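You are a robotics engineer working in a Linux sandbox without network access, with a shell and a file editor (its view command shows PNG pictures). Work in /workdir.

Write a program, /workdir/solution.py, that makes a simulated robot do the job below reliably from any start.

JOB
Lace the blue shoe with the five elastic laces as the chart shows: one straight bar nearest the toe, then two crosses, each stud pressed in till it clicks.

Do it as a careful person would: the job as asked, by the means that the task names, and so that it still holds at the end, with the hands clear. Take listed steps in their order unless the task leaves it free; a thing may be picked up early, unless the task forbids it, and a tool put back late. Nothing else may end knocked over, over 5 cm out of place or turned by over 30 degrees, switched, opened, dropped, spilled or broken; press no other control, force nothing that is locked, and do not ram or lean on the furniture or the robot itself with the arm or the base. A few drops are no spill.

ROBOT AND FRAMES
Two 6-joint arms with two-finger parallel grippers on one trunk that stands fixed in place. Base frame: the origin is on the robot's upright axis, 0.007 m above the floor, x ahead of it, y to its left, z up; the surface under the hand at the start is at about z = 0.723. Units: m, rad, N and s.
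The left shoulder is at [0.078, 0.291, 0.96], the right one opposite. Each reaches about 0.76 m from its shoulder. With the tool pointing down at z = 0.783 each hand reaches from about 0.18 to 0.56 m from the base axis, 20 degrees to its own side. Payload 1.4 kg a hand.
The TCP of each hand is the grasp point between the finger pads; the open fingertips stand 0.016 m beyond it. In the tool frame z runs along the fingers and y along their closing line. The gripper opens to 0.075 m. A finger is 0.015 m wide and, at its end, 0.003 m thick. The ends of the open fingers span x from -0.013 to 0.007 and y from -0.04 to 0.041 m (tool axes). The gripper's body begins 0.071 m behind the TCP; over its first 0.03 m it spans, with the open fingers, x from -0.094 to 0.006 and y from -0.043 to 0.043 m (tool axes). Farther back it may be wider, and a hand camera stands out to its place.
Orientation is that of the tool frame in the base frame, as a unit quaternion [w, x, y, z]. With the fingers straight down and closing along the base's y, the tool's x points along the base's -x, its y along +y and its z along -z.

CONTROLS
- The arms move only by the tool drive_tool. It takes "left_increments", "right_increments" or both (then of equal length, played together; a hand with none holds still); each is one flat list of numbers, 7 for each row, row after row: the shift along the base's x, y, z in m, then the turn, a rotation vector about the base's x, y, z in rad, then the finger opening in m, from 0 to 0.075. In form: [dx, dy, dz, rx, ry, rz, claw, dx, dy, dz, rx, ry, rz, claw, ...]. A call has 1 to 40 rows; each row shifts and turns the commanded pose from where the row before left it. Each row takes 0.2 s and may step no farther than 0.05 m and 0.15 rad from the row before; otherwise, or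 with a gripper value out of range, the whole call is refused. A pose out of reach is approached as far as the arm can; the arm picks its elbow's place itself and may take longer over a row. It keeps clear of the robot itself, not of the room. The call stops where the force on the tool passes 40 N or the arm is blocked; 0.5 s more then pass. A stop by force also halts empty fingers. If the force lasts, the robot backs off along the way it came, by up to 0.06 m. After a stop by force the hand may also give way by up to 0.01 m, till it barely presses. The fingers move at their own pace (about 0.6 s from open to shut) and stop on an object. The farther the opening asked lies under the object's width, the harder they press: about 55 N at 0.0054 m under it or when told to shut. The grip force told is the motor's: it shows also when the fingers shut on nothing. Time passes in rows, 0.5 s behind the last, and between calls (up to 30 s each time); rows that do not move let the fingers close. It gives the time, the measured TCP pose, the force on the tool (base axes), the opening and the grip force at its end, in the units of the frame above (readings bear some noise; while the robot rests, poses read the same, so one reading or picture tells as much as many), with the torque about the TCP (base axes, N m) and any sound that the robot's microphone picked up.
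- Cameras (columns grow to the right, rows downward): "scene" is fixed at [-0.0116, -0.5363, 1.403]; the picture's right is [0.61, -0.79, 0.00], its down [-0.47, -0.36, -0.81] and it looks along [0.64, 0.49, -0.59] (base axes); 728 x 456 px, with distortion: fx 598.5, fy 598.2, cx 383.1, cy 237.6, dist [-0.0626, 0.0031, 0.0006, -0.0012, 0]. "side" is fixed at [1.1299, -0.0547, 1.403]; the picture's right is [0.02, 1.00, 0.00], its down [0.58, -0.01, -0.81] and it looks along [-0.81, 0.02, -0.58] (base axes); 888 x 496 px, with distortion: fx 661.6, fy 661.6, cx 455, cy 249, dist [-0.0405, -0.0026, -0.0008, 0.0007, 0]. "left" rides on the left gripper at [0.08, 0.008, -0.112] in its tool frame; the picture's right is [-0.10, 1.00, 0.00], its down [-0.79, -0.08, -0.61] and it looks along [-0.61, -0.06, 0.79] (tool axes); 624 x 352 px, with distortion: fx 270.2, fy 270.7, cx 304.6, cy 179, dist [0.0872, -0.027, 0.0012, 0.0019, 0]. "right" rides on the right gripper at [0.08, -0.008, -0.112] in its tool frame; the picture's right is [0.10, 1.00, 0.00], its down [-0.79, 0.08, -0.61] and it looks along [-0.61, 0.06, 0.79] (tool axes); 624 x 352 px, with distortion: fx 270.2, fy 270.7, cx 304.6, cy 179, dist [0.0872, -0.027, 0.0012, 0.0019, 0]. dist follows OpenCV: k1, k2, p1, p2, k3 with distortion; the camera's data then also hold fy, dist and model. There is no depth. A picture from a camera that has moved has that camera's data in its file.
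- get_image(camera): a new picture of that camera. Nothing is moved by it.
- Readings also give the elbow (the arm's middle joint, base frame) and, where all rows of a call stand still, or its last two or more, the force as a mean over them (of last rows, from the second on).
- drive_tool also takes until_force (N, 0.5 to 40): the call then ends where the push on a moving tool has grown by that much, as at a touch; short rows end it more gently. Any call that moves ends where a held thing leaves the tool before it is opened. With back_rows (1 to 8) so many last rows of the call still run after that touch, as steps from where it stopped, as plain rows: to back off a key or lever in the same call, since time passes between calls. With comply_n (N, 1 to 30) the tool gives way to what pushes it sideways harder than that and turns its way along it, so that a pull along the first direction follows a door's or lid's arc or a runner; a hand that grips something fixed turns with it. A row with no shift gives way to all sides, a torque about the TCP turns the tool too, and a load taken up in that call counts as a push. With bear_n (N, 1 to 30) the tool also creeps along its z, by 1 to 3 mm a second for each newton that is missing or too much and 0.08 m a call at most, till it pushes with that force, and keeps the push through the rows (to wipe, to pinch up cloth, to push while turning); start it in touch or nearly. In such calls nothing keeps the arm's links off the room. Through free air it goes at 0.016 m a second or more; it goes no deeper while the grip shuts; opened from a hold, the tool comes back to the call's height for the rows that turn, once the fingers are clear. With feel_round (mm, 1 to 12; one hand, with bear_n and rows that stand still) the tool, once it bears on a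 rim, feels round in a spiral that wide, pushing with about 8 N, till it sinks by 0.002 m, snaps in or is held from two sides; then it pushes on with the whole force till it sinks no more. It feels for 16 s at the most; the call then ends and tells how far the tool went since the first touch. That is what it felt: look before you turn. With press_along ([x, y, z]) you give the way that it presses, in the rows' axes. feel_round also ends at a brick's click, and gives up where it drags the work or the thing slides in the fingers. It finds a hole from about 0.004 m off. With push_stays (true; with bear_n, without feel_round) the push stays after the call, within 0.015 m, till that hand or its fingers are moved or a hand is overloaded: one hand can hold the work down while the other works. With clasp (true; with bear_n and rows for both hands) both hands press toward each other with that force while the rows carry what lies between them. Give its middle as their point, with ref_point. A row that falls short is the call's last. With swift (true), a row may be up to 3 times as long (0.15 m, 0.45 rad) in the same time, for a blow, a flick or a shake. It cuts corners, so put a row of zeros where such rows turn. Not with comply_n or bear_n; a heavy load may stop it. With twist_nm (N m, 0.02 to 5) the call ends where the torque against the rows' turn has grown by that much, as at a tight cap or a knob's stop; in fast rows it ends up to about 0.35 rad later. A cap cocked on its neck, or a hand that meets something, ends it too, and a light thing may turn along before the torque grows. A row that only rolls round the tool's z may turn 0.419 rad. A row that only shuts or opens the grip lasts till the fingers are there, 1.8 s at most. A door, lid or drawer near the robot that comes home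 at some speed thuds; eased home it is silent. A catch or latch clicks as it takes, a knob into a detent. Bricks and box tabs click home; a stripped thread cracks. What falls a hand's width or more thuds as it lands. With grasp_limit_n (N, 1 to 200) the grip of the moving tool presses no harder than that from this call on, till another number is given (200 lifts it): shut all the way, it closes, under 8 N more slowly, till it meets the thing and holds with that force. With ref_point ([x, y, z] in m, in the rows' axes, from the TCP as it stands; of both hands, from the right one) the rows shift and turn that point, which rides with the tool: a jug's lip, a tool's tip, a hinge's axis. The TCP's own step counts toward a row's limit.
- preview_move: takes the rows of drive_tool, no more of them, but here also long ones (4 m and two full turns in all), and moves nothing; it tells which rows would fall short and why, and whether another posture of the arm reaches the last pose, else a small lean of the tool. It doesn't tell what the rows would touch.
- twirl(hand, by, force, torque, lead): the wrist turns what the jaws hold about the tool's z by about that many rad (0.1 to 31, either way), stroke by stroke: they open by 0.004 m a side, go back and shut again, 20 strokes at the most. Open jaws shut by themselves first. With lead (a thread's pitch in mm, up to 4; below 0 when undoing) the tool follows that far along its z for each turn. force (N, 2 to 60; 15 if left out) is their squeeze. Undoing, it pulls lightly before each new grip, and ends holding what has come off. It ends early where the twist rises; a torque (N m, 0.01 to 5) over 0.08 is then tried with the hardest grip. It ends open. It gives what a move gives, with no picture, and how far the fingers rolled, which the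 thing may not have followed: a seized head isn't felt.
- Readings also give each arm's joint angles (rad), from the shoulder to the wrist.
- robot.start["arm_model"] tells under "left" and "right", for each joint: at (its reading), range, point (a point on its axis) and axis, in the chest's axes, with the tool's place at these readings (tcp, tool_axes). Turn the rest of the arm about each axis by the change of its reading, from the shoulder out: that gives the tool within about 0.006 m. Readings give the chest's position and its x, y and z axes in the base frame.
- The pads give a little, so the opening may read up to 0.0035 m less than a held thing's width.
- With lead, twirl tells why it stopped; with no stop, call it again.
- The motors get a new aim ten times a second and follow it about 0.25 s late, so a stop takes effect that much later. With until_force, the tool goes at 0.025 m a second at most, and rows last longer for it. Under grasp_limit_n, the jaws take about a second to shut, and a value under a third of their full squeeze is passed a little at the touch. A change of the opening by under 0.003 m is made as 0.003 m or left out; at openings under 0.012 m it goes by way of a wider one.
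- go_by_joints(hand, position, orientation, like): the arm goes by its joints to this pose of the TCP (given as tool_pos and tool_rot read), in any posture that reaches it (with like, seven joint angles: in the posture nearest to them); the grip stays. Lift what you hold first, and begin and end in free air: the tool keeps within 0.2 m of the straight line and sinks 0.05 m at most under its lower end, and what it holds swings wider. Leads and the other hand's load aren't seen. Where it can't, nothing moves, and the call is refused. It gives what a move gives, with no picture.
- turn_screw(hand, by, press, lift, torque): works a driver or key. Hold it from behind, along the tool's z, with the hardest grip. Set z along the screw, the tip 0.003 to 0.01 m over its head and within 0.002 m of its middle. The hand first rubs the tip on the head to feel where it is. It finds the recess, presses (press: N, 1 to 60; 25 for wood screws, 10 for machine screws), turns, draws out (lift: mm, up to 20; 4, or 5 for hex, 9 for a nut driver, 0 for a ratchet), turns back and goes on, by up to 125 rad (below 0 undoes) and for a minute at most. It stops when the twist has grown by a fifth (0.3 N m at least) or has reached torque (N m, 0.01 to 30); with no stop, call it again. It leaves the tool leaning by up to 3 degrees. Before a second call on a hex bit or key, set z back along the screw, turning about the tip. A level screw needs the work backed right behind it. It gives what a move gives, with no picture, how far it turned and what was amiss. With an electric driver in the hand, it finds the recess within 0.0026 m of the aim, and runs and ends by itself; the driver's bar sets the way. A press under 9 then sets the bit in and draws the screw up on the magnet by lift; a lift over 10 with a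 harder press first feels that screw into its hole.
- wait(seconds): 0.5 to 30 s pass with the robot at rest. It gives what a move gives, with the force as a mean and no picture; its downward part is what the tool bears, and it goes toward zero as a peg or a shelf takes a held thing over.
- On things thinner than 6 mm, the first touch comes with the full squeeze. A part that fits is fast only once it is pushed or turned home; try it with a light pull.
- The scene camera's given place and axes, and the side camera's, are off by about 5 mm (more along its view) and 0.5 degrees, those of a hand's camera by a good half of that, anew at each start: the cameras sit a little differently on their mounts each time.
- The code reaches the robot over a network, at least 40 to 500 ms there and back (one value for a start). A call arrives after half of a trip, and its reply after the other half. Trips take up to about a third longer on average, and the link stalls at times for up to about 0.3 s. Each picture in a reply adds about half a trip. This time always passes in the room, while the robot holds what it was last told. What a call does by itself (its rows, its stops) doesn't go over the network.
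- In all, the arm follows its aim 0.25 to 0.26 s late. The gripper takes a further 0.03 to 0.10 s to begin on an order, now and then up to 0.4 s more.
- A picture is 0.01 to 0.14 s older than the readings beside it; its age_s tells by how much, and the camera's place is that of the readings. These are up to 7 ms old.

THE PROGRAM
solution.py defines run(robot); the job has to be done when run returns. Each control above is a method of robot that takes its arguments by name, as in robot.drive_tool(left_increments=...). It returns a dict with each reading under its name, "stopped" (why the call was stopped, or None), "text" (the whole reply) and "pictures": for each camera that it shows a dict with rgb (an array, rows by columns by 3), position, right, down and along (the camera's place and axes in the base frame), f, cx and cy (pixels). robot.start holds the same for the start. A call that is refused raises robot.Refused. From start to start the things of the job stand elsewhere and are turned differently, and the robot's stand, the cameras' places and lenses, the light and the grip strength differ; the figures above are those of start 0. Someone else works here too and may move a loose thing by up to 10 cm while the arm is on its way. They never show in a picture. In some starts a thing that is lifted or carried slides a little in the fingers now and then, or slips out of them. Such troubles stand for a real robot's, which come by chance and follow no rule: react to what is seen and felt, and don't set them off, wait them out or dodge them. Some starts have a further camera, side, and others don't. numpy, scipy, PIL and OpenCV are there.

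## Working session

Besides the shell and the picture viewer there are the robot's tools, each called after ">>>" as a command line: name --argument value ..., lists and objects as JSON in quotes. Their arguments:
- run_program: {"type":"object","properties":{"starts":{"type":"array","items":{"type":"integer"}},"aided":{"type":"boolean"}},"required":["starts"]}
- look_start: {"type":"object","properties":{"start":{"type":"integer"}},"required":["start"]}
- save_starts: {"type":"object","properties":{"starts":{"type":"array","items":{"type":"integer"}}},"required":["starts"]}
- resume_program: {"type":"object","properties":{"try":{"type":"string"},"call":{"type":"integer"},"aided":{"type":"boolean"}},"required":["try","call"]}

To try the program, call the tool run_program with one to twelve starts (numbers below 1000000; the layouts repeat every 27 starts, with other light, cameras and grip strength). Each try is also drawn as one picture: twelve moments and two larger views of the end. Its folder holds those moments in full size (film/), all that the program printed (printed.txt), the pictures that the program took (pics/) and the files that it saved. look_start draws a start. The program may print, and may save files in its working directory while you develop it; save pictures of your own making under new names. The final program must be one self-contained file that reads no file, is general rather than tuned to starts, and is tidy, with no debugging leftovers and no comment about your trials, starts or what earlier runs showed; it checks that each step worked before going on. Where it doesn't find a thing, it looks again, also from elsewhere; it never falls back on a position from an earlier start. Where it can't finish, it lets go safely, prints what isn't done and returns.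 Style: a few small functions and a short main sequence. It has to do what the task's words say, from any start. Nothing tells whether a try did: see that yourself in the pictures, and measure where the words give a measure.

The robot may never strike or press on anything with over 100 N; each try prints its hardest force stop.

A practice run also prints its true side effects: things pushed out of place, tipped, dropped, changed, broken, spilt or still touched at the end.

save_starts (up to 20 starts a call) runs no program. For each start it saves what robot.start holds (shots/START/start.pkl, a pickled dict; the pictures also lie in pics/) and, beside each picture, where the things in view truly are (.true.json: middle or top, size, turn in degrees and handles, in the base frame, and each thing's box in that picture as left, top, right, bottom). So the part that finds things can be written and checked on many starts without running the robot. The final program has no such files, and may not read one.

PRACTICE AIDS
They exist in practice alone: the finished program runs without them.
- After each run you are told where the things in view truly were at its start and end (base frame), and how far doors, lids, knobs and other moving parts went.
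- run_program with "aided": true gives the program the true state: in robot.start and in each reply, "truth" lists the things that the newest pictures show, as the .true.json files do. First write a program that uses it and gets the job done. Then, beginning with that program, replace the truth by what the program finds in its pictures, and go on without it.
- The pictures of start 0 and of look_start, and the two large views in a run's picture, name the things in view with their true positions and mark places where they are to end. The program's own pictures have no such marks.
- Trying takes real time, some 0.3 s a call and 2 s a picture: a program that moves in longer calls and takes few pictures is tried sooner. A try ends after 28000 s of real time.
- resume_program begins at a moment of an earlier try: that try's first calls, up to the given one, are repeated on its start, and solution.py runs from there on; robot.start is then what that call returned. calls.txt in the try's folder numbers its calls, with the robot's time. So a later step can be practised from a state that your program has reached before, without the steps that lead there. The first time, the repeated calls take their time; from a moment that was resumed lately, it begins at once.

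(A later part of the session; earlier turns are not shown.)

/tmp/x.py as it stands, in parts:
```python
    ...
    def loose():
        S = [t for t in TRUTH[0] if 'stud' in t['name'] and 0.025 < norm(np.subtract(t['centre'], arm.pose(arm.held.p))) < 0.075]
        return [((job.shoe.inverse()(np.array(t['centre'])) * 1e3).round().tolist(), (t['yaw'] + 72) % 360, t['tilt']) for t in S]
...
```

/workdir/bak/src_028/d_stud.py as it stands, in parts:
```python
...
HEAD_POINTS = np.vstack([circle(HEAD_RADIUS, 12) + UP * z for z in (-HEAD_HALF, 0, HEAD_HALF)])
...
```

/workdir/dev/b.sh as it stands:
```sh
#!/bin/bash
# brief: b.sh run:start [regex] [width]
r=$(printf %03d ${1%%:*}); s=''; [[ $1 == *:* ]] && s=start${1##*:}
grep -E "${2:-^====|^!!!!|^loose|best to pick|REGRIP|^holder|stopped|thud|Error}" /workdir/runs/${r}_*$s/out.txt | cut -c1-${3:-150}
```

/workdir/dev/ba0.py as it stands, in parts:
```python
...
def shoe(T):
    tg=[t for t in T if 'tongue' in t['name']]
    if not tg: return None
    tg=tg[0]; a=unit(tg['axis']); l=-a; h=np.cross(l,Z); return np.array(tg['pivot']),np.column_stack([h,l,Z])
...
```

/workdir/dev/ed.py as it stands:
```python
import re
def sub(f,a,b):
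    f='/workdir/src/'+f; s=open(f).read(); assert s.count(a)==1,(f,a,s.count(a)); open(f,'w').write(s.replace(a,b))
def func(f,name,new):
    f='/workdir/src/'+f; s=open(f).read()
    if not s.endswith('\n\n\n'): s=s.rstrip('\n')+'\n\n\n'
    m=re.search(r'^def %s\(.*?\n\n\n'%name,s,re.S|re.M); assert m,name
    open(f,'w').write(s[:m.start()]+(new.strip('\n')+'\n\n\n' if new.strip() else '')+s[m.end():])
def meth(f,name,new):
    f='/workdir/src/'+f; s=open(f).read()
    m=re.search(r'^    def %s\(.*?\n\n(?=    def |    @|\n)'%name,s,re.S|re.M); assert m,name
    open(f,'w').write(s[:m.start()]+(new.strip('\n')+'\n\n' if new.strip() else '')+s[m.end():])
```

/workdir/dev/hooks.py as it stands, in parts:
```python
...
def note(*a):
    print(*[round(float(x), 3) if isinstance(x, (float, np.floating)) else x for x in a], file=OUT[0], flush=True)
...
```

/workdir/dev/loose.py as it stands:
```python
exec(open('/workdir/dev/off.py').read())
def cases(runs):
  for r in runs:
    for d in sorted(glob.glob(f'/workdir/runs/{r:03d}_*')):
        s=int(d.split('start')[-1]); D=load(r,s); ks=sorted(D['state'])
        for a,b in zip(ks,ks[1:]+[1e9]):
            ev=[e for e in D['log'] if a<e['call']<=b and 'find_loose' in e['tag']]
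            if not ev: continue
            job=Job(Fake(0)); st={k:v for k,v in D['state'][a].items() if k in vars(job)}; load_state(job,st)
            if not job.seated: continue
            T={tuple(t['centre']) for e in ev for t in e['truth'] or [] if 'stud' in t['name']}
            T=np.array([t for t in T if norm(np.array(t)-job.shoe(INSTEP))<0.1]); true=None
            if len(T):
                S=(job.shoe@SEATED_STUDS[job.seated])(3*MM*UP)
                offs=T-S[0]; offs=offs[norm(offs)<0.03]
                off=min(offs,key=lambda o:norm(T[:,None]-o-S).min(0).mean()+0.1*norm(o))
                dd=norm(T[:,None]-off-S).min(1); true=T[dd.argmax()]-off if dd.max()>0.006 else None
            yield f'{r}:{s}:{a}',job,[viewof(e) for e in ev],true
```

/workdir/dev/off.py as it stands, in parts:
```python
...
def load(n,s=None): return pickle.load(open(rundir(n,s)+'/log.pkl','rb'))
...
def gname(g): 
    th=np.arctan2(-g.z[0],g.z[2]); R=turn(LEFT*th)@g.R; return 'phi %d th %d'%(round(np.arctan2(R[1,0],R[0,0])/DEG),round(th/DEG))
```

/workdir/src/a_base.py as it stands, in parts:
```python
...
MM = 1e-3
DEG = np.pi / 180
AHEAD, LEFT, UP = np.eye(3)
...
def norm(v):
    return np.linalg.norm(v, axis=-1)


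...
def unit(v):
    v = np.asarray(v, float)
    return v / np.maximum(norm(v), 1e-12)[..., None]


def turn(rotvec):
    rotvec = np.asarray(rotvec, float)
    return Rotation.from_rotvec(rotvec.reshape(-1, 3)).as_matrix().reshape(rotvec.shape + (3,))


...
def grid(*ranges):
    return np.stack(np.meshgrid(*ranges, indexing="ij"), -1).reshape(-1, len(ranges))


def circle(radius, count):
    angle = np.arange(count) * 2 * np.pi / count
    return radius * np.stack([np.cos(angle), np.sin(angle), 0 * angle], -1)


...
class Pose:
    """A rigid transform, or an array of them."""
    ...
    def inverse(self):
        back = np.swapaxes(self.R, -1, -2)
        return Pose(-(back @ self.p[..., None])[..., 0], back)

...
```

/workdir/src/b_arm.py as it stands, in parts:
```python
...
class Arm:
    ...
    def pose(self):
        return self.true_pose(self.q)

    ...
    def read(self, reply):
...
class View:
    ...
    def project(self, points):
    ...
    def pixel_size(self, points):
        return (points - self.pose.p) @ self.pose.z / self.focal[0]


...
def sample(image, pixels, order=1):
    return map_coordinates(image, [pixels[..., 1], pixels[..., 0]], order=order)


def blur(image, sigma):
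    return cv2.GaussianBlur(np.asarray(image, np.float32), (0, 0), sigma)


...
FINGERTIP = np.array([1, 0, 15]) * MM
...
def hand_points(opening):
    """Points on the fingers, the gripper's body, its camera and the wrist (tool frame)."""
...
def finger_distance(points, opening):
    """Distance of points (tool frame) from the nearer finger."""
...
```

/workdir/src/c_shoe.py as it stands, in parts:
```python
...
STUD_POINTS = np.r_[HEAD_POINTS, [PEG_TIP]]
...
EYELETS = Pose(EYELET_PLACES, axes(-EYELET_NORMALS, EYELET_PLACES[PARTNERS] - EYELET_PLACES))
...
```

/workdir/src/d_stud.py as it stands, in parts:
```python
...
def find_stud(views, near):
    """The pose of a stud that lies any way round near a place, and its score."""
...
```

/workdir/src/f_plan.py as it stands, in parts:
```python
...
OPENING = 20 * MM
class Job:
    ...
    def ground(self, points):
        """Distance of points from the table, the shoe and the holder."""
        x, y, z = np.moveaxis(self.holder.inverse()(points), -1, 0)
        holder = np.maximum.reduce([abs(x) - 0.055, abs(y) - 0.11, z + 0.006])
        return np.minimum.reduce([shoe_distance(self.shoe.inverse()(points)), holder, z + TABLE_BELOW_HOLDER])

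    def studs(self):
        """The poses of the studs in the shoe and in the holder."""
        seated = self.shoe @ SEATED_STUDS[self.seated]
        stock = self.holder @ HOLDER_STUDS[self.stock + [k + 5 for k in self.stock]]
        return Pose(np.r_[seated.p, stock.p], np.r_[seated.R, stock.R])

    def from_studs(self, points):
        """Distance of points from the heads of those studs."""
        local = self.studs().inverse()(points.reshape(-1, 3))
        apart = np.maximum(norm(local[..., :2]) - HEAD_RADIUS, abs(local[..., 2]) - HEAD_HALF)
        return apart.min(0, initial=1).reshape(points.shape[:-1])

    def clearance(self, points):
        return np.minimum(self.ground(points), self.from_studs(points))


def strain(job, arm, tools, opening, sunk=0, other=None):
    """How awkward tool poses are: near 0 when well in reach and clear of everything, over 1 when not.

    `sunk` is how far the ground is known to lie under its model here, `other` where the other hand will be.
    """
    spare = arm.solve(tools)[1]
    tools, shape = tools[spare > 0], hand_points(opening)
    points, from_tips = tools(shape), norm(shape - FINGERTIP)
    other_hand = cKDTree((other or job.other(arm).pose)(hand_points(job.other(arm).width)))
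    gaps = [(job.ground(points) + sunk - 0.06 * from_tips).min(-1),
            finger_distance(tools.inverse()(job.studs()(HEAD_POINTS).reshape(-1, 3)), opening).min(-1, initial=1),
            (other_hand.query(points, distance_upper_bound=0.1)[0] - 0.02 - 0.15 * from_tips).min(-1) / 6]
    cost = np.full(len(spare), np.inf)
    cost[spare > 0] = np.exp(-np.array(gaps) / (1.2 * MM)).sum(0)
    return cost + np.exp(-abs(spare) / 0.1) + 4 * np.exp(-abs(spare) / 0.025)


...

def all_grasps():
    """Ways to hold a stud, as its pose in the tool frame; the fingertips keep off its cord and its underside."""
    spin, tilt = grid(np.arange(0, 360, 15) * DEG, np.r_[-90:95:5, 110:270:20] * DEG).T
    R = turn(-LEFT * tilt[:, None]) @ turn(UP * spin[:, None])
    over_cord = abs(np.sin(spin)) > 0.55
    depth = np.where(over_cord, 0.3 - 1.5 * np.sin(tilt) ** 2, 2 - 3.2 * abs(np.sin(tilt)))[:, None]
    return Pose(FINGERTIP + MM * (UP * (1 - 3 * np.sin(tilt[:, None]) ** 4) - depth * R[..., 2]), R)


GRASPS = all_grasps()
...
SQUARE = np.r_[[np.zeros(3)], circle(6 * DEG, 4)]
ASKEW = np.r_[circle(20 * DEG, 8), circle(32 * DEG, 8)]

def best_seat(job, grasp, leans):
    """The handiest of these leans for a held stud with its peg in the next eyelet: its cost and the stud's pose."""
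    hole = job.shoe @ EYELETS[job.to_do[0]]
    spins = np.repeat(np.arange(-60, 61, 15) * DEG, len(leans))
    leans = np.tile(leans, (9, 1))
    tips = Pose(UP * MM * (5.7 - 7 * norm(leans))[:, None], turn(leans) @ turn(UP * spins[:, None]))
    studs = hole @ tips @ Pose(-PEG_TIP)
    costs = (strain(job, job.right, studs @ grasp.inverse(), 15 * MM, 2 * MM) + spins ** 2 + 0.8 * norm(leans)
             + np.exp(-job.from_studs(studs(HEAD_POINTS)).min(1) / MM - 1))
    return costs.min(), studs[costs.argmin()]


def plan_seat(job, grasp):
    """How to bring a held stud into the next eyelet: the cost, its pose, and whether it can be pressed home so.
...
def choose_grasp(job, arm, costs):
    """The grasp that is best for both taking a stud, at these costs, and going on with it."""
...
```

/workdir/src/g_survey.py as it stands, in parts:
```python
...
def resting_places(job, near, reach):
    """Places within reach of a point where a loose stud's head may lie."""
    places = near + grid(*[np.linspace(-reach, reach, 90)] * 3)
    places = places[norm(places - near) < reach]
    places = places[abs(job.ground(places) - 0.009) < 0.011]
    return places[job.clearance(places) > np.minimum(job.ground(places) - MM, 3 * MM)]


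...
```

```bash
cd /workdir && python - <<'E'
exec(open('dev/ed.py').read())
func('d_stud.py','spot','''
def spots(views, places, known=(), least=0.25):
    """Up to four places where the pictures agree on a stud's head other than the known ones, the clearest first."""
    total = 0
    for view in views:
        r, g, b = np.moveaxis(blur(view.rgb, 1), -1, 0)
        image, hidden = np.clip(np.minimum(r - g, 2 * (g - b)) / (r + 30), 0, 1), np.zeros(r.shape)
        for head in known:
            cv2.fillConvexPoly(hidden, cv2.convexHull(view.project(head).round().astype(np.int32)), 1)
        pixels, size = view.project(places)[:, None], view.pixel_size(places)[:, None, None]
        inner, outer = (pixels + circle(radius, 12)[:, :2] / size for radius in (4.8 * MM, 8.5 * MM))
        filled = np.sort(sample(image, inner, 0), 1)[:, :4].mean(1)
        around = np.sort(sample(image * (1 - hidden), outer, 0), 1)[:, 3:9].mean(1)
        total += np.sqrt(np.maximum(filled - around, 0)) * (1 - 0.6 * sample(hidden, inner, 0).mean(1)) / len(views)
    found = []
    while total.max() > least and len(found) < 4:
        note("spot", places[total.argmax()] * 1e3, total.max())
        found.append(places[total.argmax()])
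        total[norm(places - found[-1]) < 0.012] = 0
    return found
''')
E
cat > /tmp/t2.py <<'E'
exec(open('/workdir/dev/loose.py').read())
OUT[0]=open('/dev/null','w')
res={}
for name,job,views,true in cases([33,34]):
    anchor=EYELETS.p[job.seated[-1]]
    places=resting_places(job, job.shoe(anchor), 0.072)
    out=[];t0=time.time()
    for i,p in enumerate(spots(views,places,job.studs()(HEAD_POINTS))[:3]):
        seen=[v for v in views if job.clearance(p+np.outer(np.arange(0.008,0.06,0.002),unit(v.pose.p-p))).min()>-1*MM]
        if len(seen)<2: out.append('hidden'); continue
        st,sc=find_stud(seen,p)
        out.append('%d:%.2f(d%.0f s%.0f)'%(len(seen),sc,norm(st(3*MM*UP)-true)*1e3,job.from_studs(st.p)*1e3))
        if i==0: res[name]=(st.p,st.R)
    print(name,*out,'t%.0f'%(time.time()-t0),flush=True)
pickle.dump(res,open('/tmp/loose.pkl','wb'))
E
python /tmp/t2.py
```

```text
33:29:104 4:0.93(d1 s54) t5
33:29:188 4:0.97(d2 s14) t6
33:29:212 4:0.91(d2 s8) t6
33:29:304 4:0.88(d1 s11) 4:0.37(d39 s12) 3:0.67(d11 s-0) t14
33:30:98 4:0.95(d2 s54) t5
33:30:196 4:0.89(d3 s25) t5
33:30:283 4:0.84(d2 s11) 3:0.76(d13 s-3) 4:0.79(d19 s-3) t13
33:30:373 4:0.94(d3 s22) 4:0.61(d58 s5) 2:-0.26(d75 s13) t12
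33:30:407 4:0.89(d1 s17) 4:0.54(d49 s5) t10
33:30:490 4:0.79(d3 s12) 4:0.66(d10 s4) 4:0.38(d18 s4) t14
33:30:524 4:0.84(d2 s17) hidden 4:0.34(d62 s5) t11
33:31:99 4:0.92(d3 s55) t6
33:33:98 4:1.02(d2 s55) t6
34:2:152 4:1.00(d2 s55) t6
34:2:269 4:1.00(d2 s14) t5
34:2:298 4:0.83(d1 s14) t5
34:2:389 4:1.05(d1 s10) 3:0.74(d11 s-0) t9
34:2:509 4:0.86(d2 s8) t5
34:2:535 4:0.84(d1 s15) t5
34:2:644 4:0.87(d3 s11) 3:0.79(d13 s2) 4:0.49(d55 s11) t13
34:2:671 4:0.96(d2 s14) 4:0.54(d31 s13) t10
34:31:145 4:0.96(d3 s55) t6
34:31:177 4:0.96(d2 s42) t5
34:31:268 4:0.95(d3 s17) t5
34:31:298 4:0.91(d3 s12) t5
34:31:402 4:0.92(d3 s9) 4:0.23(d36 s15) 4:0.71(d15 s-4) t15
34:31:493 4:0.91(d3 s22) 4:0.60(d61 s4) t10
34:31:520 4:0.96(d3 s16) 4:0.62(d49 s4) t10
34:31:598 4:0.84(d3 s8) 3:0.67(d8 s6) 4:0.65(d16 s3) t13
34:31:632 4:0.90(d3 s11) 4:0.62(d63 s4) t9
34:33:97 4:0.99(d3 s55) t5
34:33:200 4:0.98(d3 s21) t5
34:33:281 3:1.05(d3 s11) 4:0.46(d24 s5) 3:0.69(d15 s-4) t11
34:33:314 4:0.86(d3 s11) 4:0.67(d52 s5) 4:0.53(d20 s3) t15
34:33:347 3:0.87(d2 s10) 4:0.39(d33 s10) 2:0.86(d13 s-4) t10
34:33:369 4:0.86(d3 s11) 4:0.52(d23 s5) 3:0.72(d15 s-1) t11
34:33:388 4:0.85(d3 s11) 4:0.43(d33 s11) 3:0.70(d12 s-2) t12
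34:33:422 4:0.86(d3 s12) 4:0.53(d21 s4) 4:0.96(d13 s-2) t13
34:33:447 4:0.83(d4 s12) 4:0.57(d24 s3) 4:0.63(d52 s4) t14
34:33:481 3:0.86(d2 s9) 4:0.51(d30 s10) 4:0.66(d49 s5) t12
34:33:515 4:0.89(d2 s11) 4:0.72(d33 s10) 4:0.69(d53 s5) t12
34:33:541 4:0.94(d3 s11) 4:0.63(d31 s9) 3:0.69(d13 s-1) t12
34:34:101 4:0.90(d2 s55) t5
34:34:160 4:0.75(d6 s42) t5
34:34:248 4:0.98(d2 s17) t5
34:34:279 4:0.96(d1 s10) t5
34:34:364 4:0.92(d2 s9) 4:0.22(d32 s16) hidden t9
34:34:456 4:0.99(d1 s24) t5
34:34:543 4:0.87(d1 s11) 4:0.41(d33 s13) 3:0.58(d10 s-1) t12
34:34:577 3:0.98(d5 s9) 3:0.78(d57 s-2) 3:0.81(d22 s-2) t9
34:34:611 3:0.95(d4 s9) 3:0.83(d56 s-2) 3:0.83(d20 s-2) t11
34:34:631 3:0.93(d4 s9) 3:0.99(d26 s-2) 3:0.94(d56 s-2) t11
34:34:651 3:0.96(d5 s9) 3:0.85(d56 s-2) 3:0.79(d19 s-2) t10
34:34:671 3:1.00(d4 s9) 3:0.90(d56 s-1) 3:0.85(d21 s-2) t10
34:35:94 4:0.94(d1 s54) t5
34:35:194 4:0.89(d2 s20) t5
34:35:279 4:0.87(d2 s10) 2:0.72(d14 s-2) 4:0.60(d17 s-1) t11
34:35:366 4:0.88(d1 s20) 4:0.57(d62 s3) t10
34:36:99 4:0.92(d2 s54) t5
34:36:179 4:0.86(d1 s21) t5
34:36:269 4:0.85(d1 s10) 3:0.68(d13 s-3) 4:0.15(d29 s9) t11
34:36:368 4:0.86(d2 s22) 4:0.56(d58 s4) t8
34:36:400 4:0.80(d2 s21) 4:0.63(d59 s4) t8
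34:36:487 4:0.83(d2 s9) 4:0.66(d39 s13) 2:0.82(d8 s2) t11
34:36:521 3:0.77(d2 s10) 4:0.40(d32 s10) 4:0.78(d19 s-2) t15
Still running in the background as job /tmp/bash_jobs.1000/0a43197b883e (pid 6996).
```

```bash
sleep 100; tail -14 /tmp/bash_jobs.1000/0a43197b883e/stdout; cd /workdir && python - <<'E'
exec(open('dev/ed.py').read())
sub('f_plan.py',"""    gaps = [(job.ground(points) + sunk - 0.06 * from_tips).min(-1),
            finger_distance(tools.inverse()(job.studs()(HEAD_POINTS).reshape(-1, 3)), opening).min(-1, initial=1),
""","""    heads = tools.inverse()(job.studs()(HEAD_POINTS).reshape(-1, 3))
    gaps = [(job.ground(points) + sunk - 0.06 * from_tips).min(-1),
            np.c_[finger_distance(heads, opening), job.from_studs(points[:, shape[:, 2] > 0.01])].min(-1),
""")
E
cat > /tmp/t3.py <<'E'
exec(open('/workdir/dev/loose.py').read())
OUT[0]=open('/dev/null','w')
res=pickle.load(open('/tmp/loose.pkl','rb'))
def clr(job,tool,op):
    shape=hand_points(op); heads=tool.inverse()(job.studs()(HEAD_POINTS).reshape(-1,3))
    return min(finger_distance(heads,op).min(), job.from_studs(tool(shape)).min())*1e3
for name,job,views,true in cases([34]):
    if name not in res: continue
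    stud=Pose(*res[name]); arm=job.right
    if job.from_studs(stud.p)>0.0125: continue
    sunk = max(-job.ground(stud(STUD_POINTS)).min(), -2 * MM); t0=time.time()
    costs = np.maximum(*[strain(job, arm, stud @ GRASPS.inverse(), o, sunk) for o in (OPENING,0.012)])
    try: g=choose_grasp(job,arm,costs)
    except Trouble: print(name,'none'); continue
    tool=stud@g.inverse(); L=job.shoe.inverse()@stud; c,_,home=plan_seat(job,g)
    print(name,(L.p*1e3).round(),L.z.round(1),gname(g),'clr %.1f %.1f gnd %.1f'%(clr(job,tool,0.02),clr(job,tool,0.012),(job.ground(tool(hand_points(0.02))).min()+sunk)*1e3),'take %.2f seat %.2f'%(strain(job,arm,tool[None],0.02,sunk)[0],c),home,'t%.0f'%(time.time()-t0),flush=True)
E
python /tmp/t3.py
```

```text
34:36:269 4:0.85(d1 s10) 3:0.68(d13 s-3) 4:0.15(d29 s9) t11
34:36:368 4:0.86(d2 s22) 4:0.56(d58 s4) t8
34:36:400 4:0.80(d2 s21) 4:0.63(d59 s4) t8
34:36:487 4:0.83(d2 s9) 4:0.66(d39 s13) 2:0.82(d8 s2) t11
34:36:521 3:0.77(d2 s10) 4:0.40(d32 s10) 4:0.78(d19 s-2) t15
34:36:555 4:0.80(d2 s19) 4:0.59(d66 s4) t11
34:37:95 4:0.83(d2 s54) t6
34:37:192 4:0.83(d2 s21) t6
34:37:283 4:0.80(d1 s8) 3:0.78(d14 s-2) 4:0.37(d20 s5) t17
34:37:316 3:0.85(d5 s7) 4:0.32(d40 s15) 2:0.82(d18 s-4) t14
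34:37:349 3:0.95(d4 s6) 4:0.13(d39 s15) 2:0.75(d19 s-2) t13
34:37:369 3:0.87(d4 s7) 4:0.27(d36 s13) 2:0.81(d17 s-4) t13
34:37:389 3:0.88(d4 s7) 4:0.24(d36 s13) 3:0.74(d17 s-4) t15
34:37:409 3:0.88(d4 s7) 4:0.24(d38 s14) 3:0.69(d18 s-4) t14Traceback (most recent call last):
  File "/tmp/t3.py", line 3, in <module>
    res=pickle.load(open('/tmp/loose.pkl','rb'))
                    ~~~~^^^^^^^^^^^^^^^^^^^^^^^
FileNotFoundError: [Errno 2] No such file or directory: '/tmp/loose.pkl'
```

```bash
sleep 30; cd /workdir; python /tmp/t3.py; dev/b.sh 34:37 '^shoe|^pressed|^aim' 200 | tail -14
```

```text
pressed [ 0. 14.] [-1.31  1.68  0.52]
pressed [ 0. 24.] [-0.91  2.86  3.56]
pressed [ 0. 31.] [-0.86  3.62  5.83]
shoe [1, 3, 4, 7, 8, 9] [10, 12, 15, 16] [ 0.88 -0.73  0.  ] -0.042 [0.99 0.16 0.21 0.2  0.32 0.18 0.86 0.41 1.18 0.61]
aim 1 [] [0. 0. 0.] cost 0.102 home True turn [0. 0. 0.]
pressed [ 0. 14.] [ 0.08 -0.83 -4.06]
pressed [ 0. 24.] [-0.33 -1.56 -2.51]
pressed [ 0. 31.] [-0.22 -2.15 -1.04]
pressed [ 0. 37.] [-1.05 -4.07  1.5 ]
pressed [ 0.15 36.  ] [ 0.06 -1.25 -0.53]
pressed [-0.15 36.  ] [0.95 5.72 5.11]
pressed [ 0.3 36. ] [ 1.17 -0.27  6.67]
pressed [-0.3 36. ] [ 6.64  9.24 10.46]
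shoe [3, 4, 7, 8, 9] [] [8.88 4.3  0.  ] -0.071 [0.43 0.38 0.08 0.28 0.35]Traceback (most recent call last):
  File "/tmp/t3.py", line 3, in <module>
    res=pickle.load(open('/tmp/loose.pkl','rb'))
                    ~~~~^^^^^^^^^^^^^^^^^^^^^^^
FileNotFoundError: [Errno 2] No such file or directory: '/tmp/loose.pkl'
```

```bash
sleep 45; cd /workdir; tail -5 /tmp/bash_jobs.1000/0a43197b883e/stdout; cat /tmp/bash_jobs.1000/0a43197b883e/stderr; python /tmp/t3.py
```

```text
34:37:409 3:0.88(d4 s7) 4:0.24(d38 s14) 3:0.69(d18 s-4) t14
34:40:102 4:0.88(d2 s55) t7
34:40:188 4:0.98(d1 s24) t7
34:40:276 4:0.90(d2 s10) 2:0.75(d12 s-1) 4:0.36(d29 s6) t16
34:40:310 4:0.85(d1 s14) 4:0.46(d41 s3) 4:0.35(d24 s6) t18
34:2:389 [ 29. -37.  22.] [-0.6  0.6 -0.6] phi 135 th -20 clr 2.5 3.7 gnd 4.0 take 0.25 seat 0.52 True t0
34:2:509 [ 49. -31.  34.] [ 1.  -0.2  0.2] phi 60 th 70 clr 0.7 -0.3 gnd 2.6 take 0.54 seat 1.83 False t0
34:2:644 [ 66. -34.  37.] [-0.7  0.5 -0.5] phi 105 th -35 clr 2.6 2.8 gnd 4.7 take 0.19 seat 1.27 False t1
34:31:298 [19. 20. 30.] [ 0.5  0.1 -0.8] phi -120 th 5 clr 5.9 5.2 gnd 6.6 take 0.02 seat 0.03 True t0
34:31:402 [28. 36. 22.] [-0.6 -0.6 -0.5] phi -75 th -30 clr 1.3 1.3 gnd 3.0 take 0.57 seat 0.55 True t0
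34:31:598 [62. 33. 40.] [ 0.6 -0.8 -0.1] phi -30 th 40 clr -0.7 -0.7 gnd 7.4 take 1.96 seat 1.78 False t0
34:31:632 [69. 27. 47.] [ 0.4 -0.5 -0.8] phi -90 th 5 clr 3.5 3.4 gnd 8.1 take 0.07 seat 0.17 True t0
34:33:281 [29. 38. 22.] [-0.5 -0.5 -0.7] phi -135 th -50 clr 1.5 4.5 gnd 6.1 take 0.60 seat 1.37 False t0
34:33:314 [28. 39. 22.] [-0.6 -0.5 -0.6] phi -150 th -50 clr 2.1 4.5 gnd 5.5 take 0.54 seat 1.41 False t0
34:33:347 [29. 37. 20.] [-0.9 -0.4 -0.1] phi -105 th -110 clr 1.4 1.6 gnd 2.7 take 0.51 seat inf True t0
34:33:369 [30. 38. 20.] [-0.9 -0.3 -0.1] phi -165 th -110 clr 1.4 1.9 gnd 2.3 take 0.57 seat inf True t0
34:33:388 [31. 38. 20.] [-1.  -0.3 -0.2] phi -150 th -85 clr 1.5 2.1 gnd 2.5 take 0.64 seat 6.32 False t0
34:33:422 [31. 39. 20.] [-0.9 -0.4 -0. ] phi -120 th -85 clr 4.1 4.2 gnd 3.3 take 0.19 seat 6.04 False t0
34:33:447 [30. 39. 20.] [-0.9 -0.3  0. ] phi -135 th -110 clr 2.9 3.1 gnd 2.2 take 0.39 seat inf True t0
34:33:481 [28. 37. 19.] [-0.9 -0.5  0.1] phi -135 th -85 clr 1.7 1.6 gnd 2.7 take 0.55 seat 6.51 False t0
34:33:515 [32. 37. 20.] [-0.9 -0.2 -0.2] phi -135 th -110 clr 1.0 1.7 gnd 2.4 take 0.74 seat inf True t0
34:33:541 [31. 37. 22.] [-0.5 -0.4 -0.7] phi -90 th -40 clr 1.0 1.3 gnd 1.9 take 1.16 seat 1.18 True t0
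34:34:279 [ 17. -20.  31.] [ 0.6 -0.2 -0.8] phi 120 th 5 clr 4.4 3.5 gnd 4.9 take 0.06 seat 0.03 True t0
34:34:364 [ 28. -36.  23.] [-0.5  0.6 -0.6] phi 75 th -30 clr 0.7 0.8 gnd 4.1 take 0.85 seat 0.53 True t0
34:34:543 [ 65. -33.  37.] [-0.6  0.3 -0.7] phi 90 th -50 clr 0.3 1.0 gnd 0.4 take 2.20 seat 1.38 False t0
34:34:577 [ 65. -30.  31.] [-1.   0.  -0.1] phi -165 th -90 clr -0.4 0.8 gnd 2.4 take 1.88 seat inf True t0
34:34:611 [ 66. -30.  31.] [-1.   0.  -0.1] phi 120 th -110 clr -0.3 0.3 gnd 2.6 take 1.65 seat inf True t0
34:34:631 [ 66. -30.  31.] [-1.   0.  -0.1] phi -165 th -110 clr -0.4 0.1 gnd 2.6 take 1.75 seat inf True t0
34:34:651 [ 66. -29.  31.] [-1.   0.  -0.1] phi 120 th -90 clr 0.4 1.0 gnd 1.8 take 1.52 seat inf True t0
34:34:671 [ 65. -30.  31.] [-1.  0. -0.] phi 120 th -110 clr 0.4 0.7 gnd 1.6 take 1.67 seat inf True t0
34:35:279 [29. 37. 21.] [-0.6 -0.6 -0.6] phi -105 th -35 clr 1.0 2.9 gnd 6.2 take 0.67 seat 1.04 True t0
34:36:269 [ 29. -37.  23.] [-0.5  0.5 -0.7] phi -30 th 30 clr 1.7 3.4 gnd 3.7 take 0.57 seat 0.78 True t0
34:36:487 [ 63. -33.  38.] [-0.7  0.2 -0.7] phi -45 th 45 clr -1.4 0.5 gnd 6.1 take 4.52 seat 1.62 False t0
34:36:521 none
34:37:283 [30. 34. 23.] [-0.4 -0.3 -0.9] phi -90 th -45 clr -0.4 -0.6 gnd 1.6 take 1.97 seat 1.11 False t0
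34:37:316 none
34:37:349 none
34:37:369 none
34:37:389 [28. 34. 20.] [-0.9 -0.3 -0.2] phi -150 th -70 clr -1.8 -1.2 gnd 2.1 take 5.34 seat 1.97 False t0
34:37:409 none
34:40:276 [ 29. -37.  22.] [-0.6  0.5 -0.6] phi 120 th -40 clr 1.0 2.8 gnd 7.0 take 0.71 seat 1.21 False t0
```

```bash
cd /workdir && python - <<'E'
exec(open('dev/ed.py').read())
func('f_plan.py','all_grasps','''
def all_grasps():
    """Ways to hold a stud, as its pose in the tool frame; the fingertips keep off its cord and its underside."""
    spin, tilt, shallow = grid(np.arange(0, 360, 15) * DEG, np.r_[-90:95:5, 110:270:20] * DEG, [0, 1]).T
    R, slant = turn(-LEFT * tilt[:, None]) @ turn(UP * spin[:, None]), abs(np.sin(tilt))
    over_cord = abs(np.sin(spin)) > 0.55
    depth = np.where(over_cord, 0.3 - 1.5 * slant ** 2, 2 - 3.2 * slant) - shallow * (1.3 + 2 * slant)
    return Pose(FINGERTIP + MM * (np.outer(1 - 3 * slant ** 4, UP) - depth[:, None] * R[..., 2]), R)
''')
sub('f_plan.py',"ASKEW = np.r_[circle(20 * DEG, 8), circle(32 * DEG, 8)]","ASKEW = np.vstack([circle(lean * DEG, 8) for lean in (20, 32, 45, 58)])")
sub('f_plan.py',"spins ** 2 + 0.8 * norm(leans)\n","spins ** 2\n             + 0.8 * norm(leans) + 2 * np.maximum(norm(leans) - 0.56, 0)\n")
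E
sed -i "s/gname(g),'clr/gname(g),'SH'[1-int(np.argmin(norm(GRASPS.p-g.p)+norm(rotvec(GRASPS.R@g.R.T))))%2],'lean %.0f'%(np.arccos(_.z@(job.shoe@EYELETS[job.to_do[0]]).z)\/DEG),'clr/" /tmp/t3.py; python /tmp/t3.py
```

```text
34:2:389 [ 29. -37.  22.] [-0.6  0.6 -0.6] phi 90 th -20 S lean 0 clr 3.6 3.9 gnd 3.4 take 0.19 seat 0.26 True t1
34:2:509 [ 49. -31.  34.] [ 1.  -0.2  0.2] phi 60 th 70 H lean 32 clr 0.7 -0.3 gnd 2.6 take 0.54 seat 1.83 False t0
34:2:644 [ 66. -34.  37.] [-0.7  0.5 -0.5] phi 90 th -35 S lean 6 clr 4.6 4.6 gnd 3.0 take 0.24 seat 1.01 True t2
34:31:298 [19. 20. 30.] [ 0.5  0.1 -0.8] phi -120 th 0 S lean 0 clr 6.0 5.2 gnd 7.5 take 0.01 seat 0.02 True t1
34:31:402 [28. 36. 22.] [-0.6 -0.6 -0.5] phi -75 th -30 S lean 6 clr 3.4 3.5 gnd 4.2 take 0.18 seat 0.52 True t1
34:31:598 [62. 33. 40.] [ 0.6 -0.8 -0.1] phi -30 th 40 S lean 32 clr 1.0 0.4 gnd 9.3 take 0.55 seat 1.78 False t1
34:31:632 [69. 27. 47.] [ 0.4 -0.5 -0.8] phi -90 th 5 S lean 0 clr 3.4 3.4 gnd 9.6 take 0.08 seat 0.16 True t1
34:33:281 [29. 38. 22.] [-0.5 -0.5 -0.7] phi -75 th -50 S lean 20 clr 3.5 3.9 gnd 3.7 take 0.15 seat 1.09 False t1
34:33:314 [28. 39. 22.] [-0.6 -0.5 -0.6] phi -90 th -50 S lean 20 clr 3.3 3.9 gnd 3.7 take 0.17 seat 1.09 False t1
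34:33:347 [29. 37. 20.] [-0.9 -0.4 -0.1] phi -105 th -85 S lean 45 clr 3.3 3.3 gnd 2.9 take 0.27 seat 2.04 False t0
34:33:369 [30. 38. 20.] [-0.9 -0.3 -0.1] phi -165 th -85 S lean 45 clr 3.6 3.6 gnd 2.2 take 0.38 seat 2.85 False t0
34:33:388 [31. 38. 20.] [-1.  -0.3 -0.2] phi -135 th -85 S lean 45 clr 3.2 3.2 gnd 2.0 take 0.48 seat 2.93 False t0
34:33:422 [31. 39. 20.] [-0.9 -0.4 -0. ] phi -120 th -85 S lean 45 clr 5.7 5.7 gnd 3.6 take 0.14 seat 2.86 False t0
34:33:447 [30. 39. 20.] [-0.9 -0.3  0. ] phi -135 th -90 S lean 45 clr 4.3 4.3 gnd 1.6 take 0.56 seat 3.51 False t0
34:33:481 [28. 37. 19.] [-0.9 -0.5  0.1] phi -135 th -85 S lean 45 clr 4.2 4.2 gnd 2.9 take 0.28 seat 3.33 False t0
34:33:515 [32. 37. 20.] [-0.9 -0.2 -0.2] phi -135 th -85 S lean 45 clr 3.5 3.9 gnd 4.3 take 0.17 seat 3.33 False t0
34:33:541 [31. 37. 22.] [-0.5 -0.4 -0.7] phi -105 th -40 S lean 6 clr 1.8 2.3 gnd 5.9 take 0.47 seat 1.16 True t1
34:34:279 [ 17. -20.  31.] [ 0.6 -0.2 -0.8] phi 120 th 0 S lean 0 clr 4.7 3.9 gnd 5.7 take 0.04 seat 0.02 True t1
34:34:364 [ 28. -36.  23.] [-0.5  0.6 -0.6] phi 75 th -30 S lean 0 clr 2.8 3.0 gnd 5.4 take 0.35 seat 0.50 True t1
34:34:543 [ 65. -33.  37.] [-0.6  0.3 -0.7] phi 90 th -55 S lean 20 clr 3.0 3.0 gnd 1.8 take 0.52 seat 1.29 False t1
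34:34:577 [ 65. -30.  31.] [-1.   0.  -0.1] phi -165 th -110 S lean 0 clr 1.7 2.2 gnd 2.1 take 0.64 seat inf True t0
34:34:611 [ 66. -30.  31.] [-1.   0.  -0.1] phi 120 th -110 S lean 58 clr 2.7 2.9 gnd 2.8 take 0.47 seat 11920246.11 False t0
34:34:631 [ 66. -30.  31.] [-1.   0.  -0.1] phi -165 th -110 S lean 0 clr 2.5 2.7 gnd 2.8 take 0.48 seat inf True t0
34:34:651 [ 66. -29.  31.] [-1.   0.  -0.1] phi 120 th -110 S lean 58 clr 2.7 2.7 gnd 1.9 take 0.55 seat 11920246.11 False t0
34:34:671 [ 65. -30.  31.] [-1.  0. -0.] phi 105 th -90 S lean 58 clr 3.4 3.4 gnd 0.4 take 1.71 seat 2.95 False t0
34:35:279 [29. 37. 21.] [-0.6 -0.6 -0.6] phi -75 th -35 S lean 6 clr 2.0 2.9 gnd 5.7 take 0.25 seat 0.70 True t1
34:36:269 [ 29. -37.  23.] [-0.5  0.5 -0.7] phi 90 th -30 S lean 6 clr 2.7 2.8 gnd 3.2 take 0.30 seat 0.55 True t1
34:36:487 [ 63. -33.  38.] [-0.7  0.2 -0.7] phi 90 th -55 S lean 20 clr 0.1 0.6 gnd 2.0 take 1.32 seat 1.28 False t0
34:36:521 [ 63. -33.  33.] [-0.9  0.2 -0.3] phi 120 th -75 S lean 32 clr 0.1 1.5 gnd 2.9 take 1.17 seat 2.41 False t0
34:37:283 [30. 34. 23.] [-0.4 -0.3 -0.9] phi 15 th 30 S lean 6 clr 0.7 2.7 gnd 4.5 take 0.67 seat 0.65 True t1
34:37:316 [28. 34. 19.] [-0.9 -0.3 -0.2] phi -135 th -70 S lean 32 clr 0.4 0.7 gnd 3.4 take 0.90 seat 1.59 False t0
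34:37:349 [28. 33. 19.] [-1.  -0.3 -0.2] phi -150 th -75 S lean 32 clr 0.1 0.2 gnd 2.9 take 1.18 seat 1.98 False t0
34:37:369 [29. 34. 19.] [-0.9 -0.3 -0.2] phi -135 th -70 S lean 32 clr 0.4 0.6 gnd 3.2 take 0.93 seat 1.59 False t0
34:37:389 [28. 34. 20.] [-0.9 -0.3 -0.2] phi -135 th -70 S lean 32 clr -0.1 0.2 gnd 3.4 take 1.24 seat 1.59 False t0
34:37:409 [28. 33. 19.] [-0.9 -0.3 -0.2] phi -135 th -70 S lean 32 clr -0.0 0.3 gnd 3.5 take 1.17 seat 1.59 False t0
34:40:276 [ 29. -37.  22.] [-0.6  0.5 -0.6] phi 90 th -40 S lean 6 clr 2.7 3.4 gnd 5.3 take 0.18 seat 1.05 True t2
```

```bash
cd /workdir && cat > dev/pr.py <<'E'
import sys,glob,re,numpy as np
def nums(l): return [float(x) for x in re.findall(r'-?\d+\.?\d*(?:e[-+]\d+)?',l)]
for r in sys.argv[1:]:
  for d in sorted(glob.glob(f'/workdir/runs/{int(r):03d}_*')):
    row=None; held=None
    for l in list(open(d+'/out.txt'))+['====']:
        if l.startswith('held'): held=nums(l)
        if l.startswith(('aim','====')) and row: print(row+sett+pr+sh); row=None
        if l.startswith('aim'):
            f=re.findall(r'\[(.*?)\]',l); sett=pr=sh=''
            row='%s e%s n%d%s d(%s) th%d z%.0f sc%.1f'%(d.split('start')[-1],l.split()[1],len(nums(f[0])),'*' if float(l.split()[1]) in nums(f[0]) else '',' '.join('%.0f'%x for x in nums(f[1])),np.degrees(np.arctan2(-held[3],held[5])),held[2],held[6])
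        if row and l.startswith('settle') and not pr: sett=' s%.1f'%np.linalg.norm(nums(l)[:3])
        if row and l.startswith('pressed'): pr+=' |%.1f %.1f %.1f'%tuple(nums(l)[2:]) if pr.count('|')<4 else '+'
        if row and l.startswith('shoe'): sh=' OK shoe(%.0f %.0f)'%tuple(nums(re.findall(r'\[(.*?)\]',l)[2])[:2])
E
python dev/pr.py 34
```

```text
2 e5 n6* d(-0 0 0) th0 z16 sc0.1 s0.6 |1.2 0.4 -2.6 |1.8 0.4 -1.3 |3.3 -0.2 0.1 |7.8 0.9 5.3+++
2 e5 n4 d(2 -1 1) th0 z16 sc0.3 s0.9 |0.6 0.6 2.3 |1.4 1.1 6.0 OK shoe(4 -1)
2 e0 n1* d(0 -1 -0) th-19 z15 sc0.5 s0.7 |-0.0 -0.9 2.3 |-0.2 -1.9 6.7 OK shoe(0 -0)
2 e7 n2 d(1 0 0) th0 z16 sc0.2 s1.5 |-0.6 1.8 -0.4 |0.7 1.9 4.8 OK shoe(-0 -0)
2 e1 n3 d(1 -0 -0) th60 z14 sc0.4 s4.6
2 e1 n1 d(0 -0 0) th0 z15 sc0.3 s1.4 |-0.9 0.0 0.7 |-0.4 -1.2 5.0 OK shoe(0 0)
2 e6 n1 d(0 0 0) th0 z16 sc0.3 s1.5 |-0.6 1.1 0.4 |0.2 2.1 4.0 OK shoe(0 0)
2 e2 n2* d(0 -0 -0) th-19 z16 sc0.5 s1.3 |0.9 -1.2 1.7 |0.9 -1.8 5.8 OK shoe(0 0)
2 e9 n1* d(1 0 -0) th5 z16 sc0.3 s1.2 |-0.9 1.4 -0.6 |-1.2 1.5 3.1 |-1.2 2.1 6.0 OK shoe(1 -0)
2 e3 n0 d(0 0 0) th65 z14 sc0.3 s3.0
2 e3 n1* d(-0 0 -1) th-5 z16 sc0.3 s0.8 |-1.7 -1.2 1.3 |-2.6 -1.7 3.5 |-2.5 -1.8 5.4 OK shoe(-1 0)
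2 e8 n0 d(0 0 0) th0 z16 sc0.3 s1.1 |-0.1 0.4 1.4 |0.3 0.5 4.5 |0.5 0.8 6.3 |1.0 0.8 7.6+ OK shoe(1 1)
2 e4 n1* d(-0 0 -1) th-35 z16 sc0.5 s1.9
2 e4 n0 d(0 0 0) th0 z15 sc0.3 s1.0 |-1.4 -1.9 0.4 |-2.2 -2.8 4.2 OK shoe(-1 -0)
31 e0 n5* d(-0 0 0) th-5 z16 sc0.3 s1.3 |-0.2 -1.4 0.3 OK shoe(-0 -0)
31 e5 n4 d(0 -0 0) th55 z15 sc0.3 s4.2
31 e5 n4 d(1 -0 1) th19 z16 sc0.2 s1.3 |0.3 -0.6 0.3 |-0.5 -0.8 4.7 OK shoe(0 1)
31 e2 n4* d(-0 -0 1) th-4 z16 sc0.3 s1.3 |-0.7 -3.2 -0.5 |0.0 -3.3 1.7 OK shoe(0 0)
31 e6 n4 d(1 -0 1) th60 z15 sc0.3 s3.6
31 e6 n3 d(-1 -0 -0) th0 z16 sc0.4 s1.1 |-0.0 2.2 0.4 |0.4 2.0 4.4 OK shoe(-2 -1)
31 e1 n2* d(0 0 -0) th0 z15 sc0.4 s1.7 |-0.2 -2.1 -2.2 |0.1 -2.1 0.2 OK shoe(0 -0)
31 e7 n0 d(0 0 0) th-30 z15 sc0.4 s1.8 |1.7 1.2 0.4 |2.7 2.1 2.5 |4.1 3.6 4.8 OK shoe(0 -0)
31 e4 n1 d(0 -0 -0) th0 z17 sc0.4 s1.4 |0.4 -0.1 0.3 |-0.9 -1.7 3.8 OK shoe(1 1)
31 e8 n0 d(0 0 0) th-45 z16 sc0.4 s1.9
31 e8 n1* d(0 1 -1) th0 z16 sc0.4 s1.3 |0.6 0.3 -1.1 |0.8 1.3 2.9 OK shoe(-2 2)
31 e3 n0 d(0 0 0) th-5 z16 sc0.4 s1.0 |0.1 -0.4 -0.4 |0.2 -1.3 4.4 OK shoe(0 0)
31 e9 n0 d(0 0 0) th29 z18 sc0.3 s3.8
31 e9 n0 d(0 0 0) th5 z16 sc0.3 s0.7 |-0.3 -1.7 1.5 |-0.9 -1.3 3.8 |-1.6 -1.0 5.1 |-1.9 0.9 8.6 OK shoe(2 -1)
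33 e0 n4* d(-0 -0 1) th-5 z16 sc0.4 s1.2 |0.0 -0.8 -0.9 |0.3 -1.5 1.4 OK shoe(1 0)
33 e5 n0 d(0 0 0) th-34 z17 sc0.5 s5.1 |-2.2 4.0 -0.4 |-2.8 8.2 2.9 |-3.2 11.1 5.2
33 e5 n2* d(1 -1 1) th-34 z16 sc0.5 s1.4 |-0.9 -0.1 1.3 |-0.7 2.8 5.8 OK shoe(3 -1)
33 e2 n1* d(-0 0 0) th-4 z17 sc0.4 s1.8 |1.3 -1.2 -3.1 |2.2 -1.4 0.2 OK shoe(-0 0)
33 e6 n0 d(0 0 0) th-39 z15 sc0.4 s1.9 |-1.0 3.5 0.5 |-2.1 6.2 5.3 OK shoe(0 -0)
33 e1 n0 d(0 0 0) th-9 z17 sc0.4 s2.2 |-0.6 -3.4 -2.7 |0.1 -4.2 1.5 OK shoe(0 -0)
34 e5 n7* d(-0 0 -0) th4 z16 sc0.3 s2.0 |0.3 -0.3 -2.1 |0.8 -0.1 1.8 OK shoe(0 0)
34 e0 n2* d(0 -0 -0) th-24 z16 sc0.4 s2.8 |-0.8 3.4 -3.3 |-1.1 0.5 -0.5 |-1.0 -1.0 0.7 |-1.1 -1.3 2.3++++
34 e0 n1* d(0 -1 1) th-24 z15 sc0.3 s2.7 |-0.3 3.6 2.1 |-0.3 2.0 4.5 |-0.4 -1.6 7.6 |-0.5 -2.3 8.1++
34 e0 n6 d(-4 -3 2) th0 z15 sc0.4 s1.8 |0.5 -3.2 0.4 |-0.1 -3.5 3.3 OK shoe(-6 -3)
34 e7 n3* d(-0 0 -0) th4 z17 sc0.3 s1.2 |-0.2 -0.6 -1.2 |0.6 -0.8 1.8 OK shoe(0 1)
34 e1 n3 d(0 -0 0) th55 z14 sc0.3 s4.7
34 e1 n2 d(0 -0 1) th5 z17 sc0.3 s1.4 |-0.7 -1.1 -0.3 |-0.3 -0.8 3.2 OK shoe(0 -1)
34 e6 n0 d(0 0 0) th0 z16 sc0.3 s2.4 |-1.2 0.4 -2.2 |-0.7 0.5 1.2 OK shoe(0 1)
34 e2 n0 d(0 0 0) th-29 z16 sc0.5 s1.4 |0.8 -1.1 0.4 |2.1 -2.5 5.4 OK shoe(-0 -0)
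34 e9 n1 d(-0 -0 0) th5 z16 sc0.3 s4.8 |-1.9 3.2 -0.9 OK shoe(-0 1)
34 e3 n0 d(0 0 0) th-35 z17 sc0.4 s2.2 |-1.4 -0.1 0.6 |-1.8 -2.2 3.5 |-3.2 -4.4 7.1 OK shoe(1 -0)
34 e8 n0 d(0 0 0) th4 z17 sc0.3 s1.9 |-0.3 -0.3 -1.4 |0.3 0.0 2.4 OK shoe(-0 0)
35 e0 n5 d(0 -0 0) th0 z17 sc0.3 s0.7 |-0.1 -1.0 -1.1 |0.5 -1.7 3.5 OK shoe(-0 0)
35 e5 n2* d(0 -0 -0) th-19 z16 sc0.4 s1.0 |0.2 2.0 1.3 |0.1 2.8 4.9 OK shoe(0 -0)
35 e2 n4* d(0 0 0) th-5 z17 sc0.4 s1.1 |-0.8 -2.4 1.9 OK shoe(0 0)
35 e6 n0 d(0 0 0) th-19 z16 sc0.4 s1.4 |-0.7 0.5 0.1 |-0.1 1.8 4.9 OK shoe(0 -0)
35 e1 n1 d(0 1 1) th-5 z16 sc0.4 s0.8 |-0.1 -1.5 -0.1 |0.3 -2.0 4.3 OK shoe(0 1)
35 e7 n0 d(0 0 0) th-34 z18 sc0.4 s2.5 |1.1 1.4 1.5 |2.2 4.4 6.9 OK shoe(1 -1)
35 e4 n2* d(-0 0 0) th0 z16 sc0.3 s2.0 |-0.7 -3.1 2.0 |-0.7 -3.0 5.1 |-0.3 -3.2 8.0 OK shoe(1 1)
35 e8 n0 d(0 0 0) th-19 z17 sc0.4 s1.4 |-1.0 2.2 0.3 |-1.8 3.2 3.8 |-2.2 3.7 6.5 OK shoe(-0 -0)
36 e5 n6* d(0 0 1) th0 z17 sc0.3 s1.0 |0.1 1.5 -0.2 |1.0 1.8 4.5 OK shoe(0 -0)
36 e0 n3* d(0 1 0) th-19 z17 sc0.3 s2.8 |-0.2 -1.9 -0.3 |-0.7 -3.0 4.1 OK shoe(-0 1)
36 e7 n3* d(-0 0 0) th0 z16 sc0.3 s1.3 |0.8 1.3 -0.2 |2.0 1.6 4.1 OK shoe(1 -0)
36 e1 n2* d(-0 1 0) th-9 z17 sc0.3 s1.1 |-0.7 0.2 0.4 |-0.3 -0.8 3.7 OK shoe(0 1)
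36 e6 n2 d(0 -1 1) th0 z17 sc0.3 s1.3 |0.7 1.0 -0.1 |1.1 1.6 4.5 OK shoe(0 -1)
36 e2 n0 d(0 0 0) th-29 z18 sc0.4 s2.2 |1.1 -2.0 1.7 |2.3 -4.0 3.5 |3.2 -7.3 7.8 OK shoe(0 0)
36 e9 n1 d(-1 0 -1) th4 z15 sc0.3 s3.0 |-2.4 1.4 -1.8 |-2.6 3.2 4.2 OK shoe(1 -1)
36 e3 n1 d(0 1 1) th-49 z14 sc0.4 s5.3
36 e3 n1 d(-0 -0 -0) th9 z15 sc0.2 s2.3 |0.7 -2.1 2.1 |-0.3 -2.8 4.8 |-0.6 -2.8 7.4 OK shoe(-0 1)
36 e8 n0 d(0 0 0) th5 z16 sc0.3 s1.3 |-0.6 1.6 -0.3 |0.7 2.1 3.9 OK shoe(0 -1)
36 e4 n0 d(0 0 0) th-75 z16 sc0.4 s2.4
36 e4 n1* d(1 -0 1) th-9 z17 sc0.3 s0.9 |0.1 -0.8 2.8 |-0.7 -2.3 6.2 |-2.7 -5.4 11.2 OK shoe(1 1)
37 e0 n3 d(0 0 0) th0 z16 sc0.3 s0.3 |-0.3 -1.6 -0.8 |0.3 -2.5 3.5 OK shoe(-0 0)
37 e5 n1 d(-0 -1 1) th-19 z15 sc0.4 s2.0 |-0.8 1.4 0.8 |-0.1 2.1 3.2 |-0.3 2.8 6.8 OK shoe(0 -1)
37 e2 n4* d(1 0 1) th0 z16 sc0.3 s1.2 |0.7 -2.8 -0.6 |1.5 -3.1 3.8 OK shoe(0 1)
37 e6 n1 d(-0 -1 1) th-15 z16 sc0.3 s1.8 |-1.3 1.7 0.5 |-0.9 2.9 3.6 |-0.9 3.6 5.8 OK shoe(1 -1)
37 e1 n0 d(0 0 0) th-5 z16 sc0.3 s1.5 |0.1 -0.8 -4.1 |-0.3 -1.6 -2.5 |-0.2 -2.1 -1.0 |-1.1 -4.1 1.5++++ OK shoe(9 4)
40 e5 n4* d(-0 -0 0) th0 z16 sc0.3 s1.7 |-0.2 1.6 -1.4 |0.1 2.0 3.1 OK shoe(1 -0)
40 e0 n2* d(-0 0 -0) th-24 z18 sc0.5 s0.8 |0.3 -1.4 0.7 |0.4 -2.6 4.3 OK shoe(-1 0)
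40 e7 n2 d(-0 0 -0) th0 z16 sc0.3 s1.5 |0.2 1.8 -1.3 |1.4 1.5 2.7 OK shoe(0 -0)
40 e1 n1* d(-0 -0 -0) th-15 z16 sc0.4 s2.8 |0.0 -0.6 1.2 |-0.4 -1.4 4.9 OK shoe(1 0)
40 e6 n2 d(0 -0 0) th0 z17 sc0.3 s1.6 |-0.3 1.5 0.5 |0.2 2.0 4.2 OK shoe(0 -0)
40 e2 n3* d(-0 0 -0) th-39 z19 sc0.4 s1.8
40 e2 n0 d(0 0 0) th0 z15 sc0.3 s3.2 |0.9 -3.4 0.9 OK shoe(-3 -2)
40 e9 n1 d(-0 0 -0) th0 z16 sc0.3 s2.3 |-2.5 3.8 -0.5 |-3.2 5.4 3.4 |-3.4 6.3 5.4 |-4.3 8.6 8.1
40 e9 n1 d(1 -0 1) th0 z16 sc-0.1 s5.9 |-2.1 4.9 2.4 |-5.6 8.3 3.9
40 e9 n0 d(0 0 0) th0 z16 sc-0.1 s3.4 |6.2 -6.8 0.3
40 e9 n0 d(0 0 0) th0 z16 sc-0.1 s3.6 |3.1 -2.9 -2.7 |19.5 -24.6 19.0
40 e9 n0 d(0 0 0) th0 z15 sc-0.0 s8.9 |7.3 -11.5 -1.8
40 e9 n0 d(0 0 0) th0 z14 sc-0.1 s4.7 |2.2 -3.7 -2.6 |2.5 -3.6 -0.1 |19.3 -25.7 19.5
40 e9 n0 d(0 0 0) th0 z14 sc0.1 s1.7 |2.0 -2.0 -2.0 |2.1 -2.1 0.3 |18.5 -24.0 19.0
40 e9 n0 d(0 0 0) th0 z14 sc0.2 s1.3 |0.9 -4.2 -0.6 |2.4 -8.1 4.5 |2.3 -7.7 6.9 |3.5 -5.6 11.8
40 e9 n0 d(0 0 0) th0 z13 sc0.3 s3.7 |1.9 -13.0 2.9
40 e9 n0 d(0 0 0) th0 z13 sc0.3 s1.4 |1.8 -5.7 3.1 |2.5 -7.8 6.7 |3.4 -7.3 9.8
40 e9 n0 d(0 0 0) th0 z13 sc0.3 s1.1 |2.2 -5.7 4.0 |2.2 -6.5 7.0 |2.4 -7.3 8.8
40 e9 n0 d(0 0 0) th0 z13 sc0.3 s3.2 |2.0 -6.9 4.8 |2.3 -7.7 7.8 |2.4 -7.1 10.1
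```

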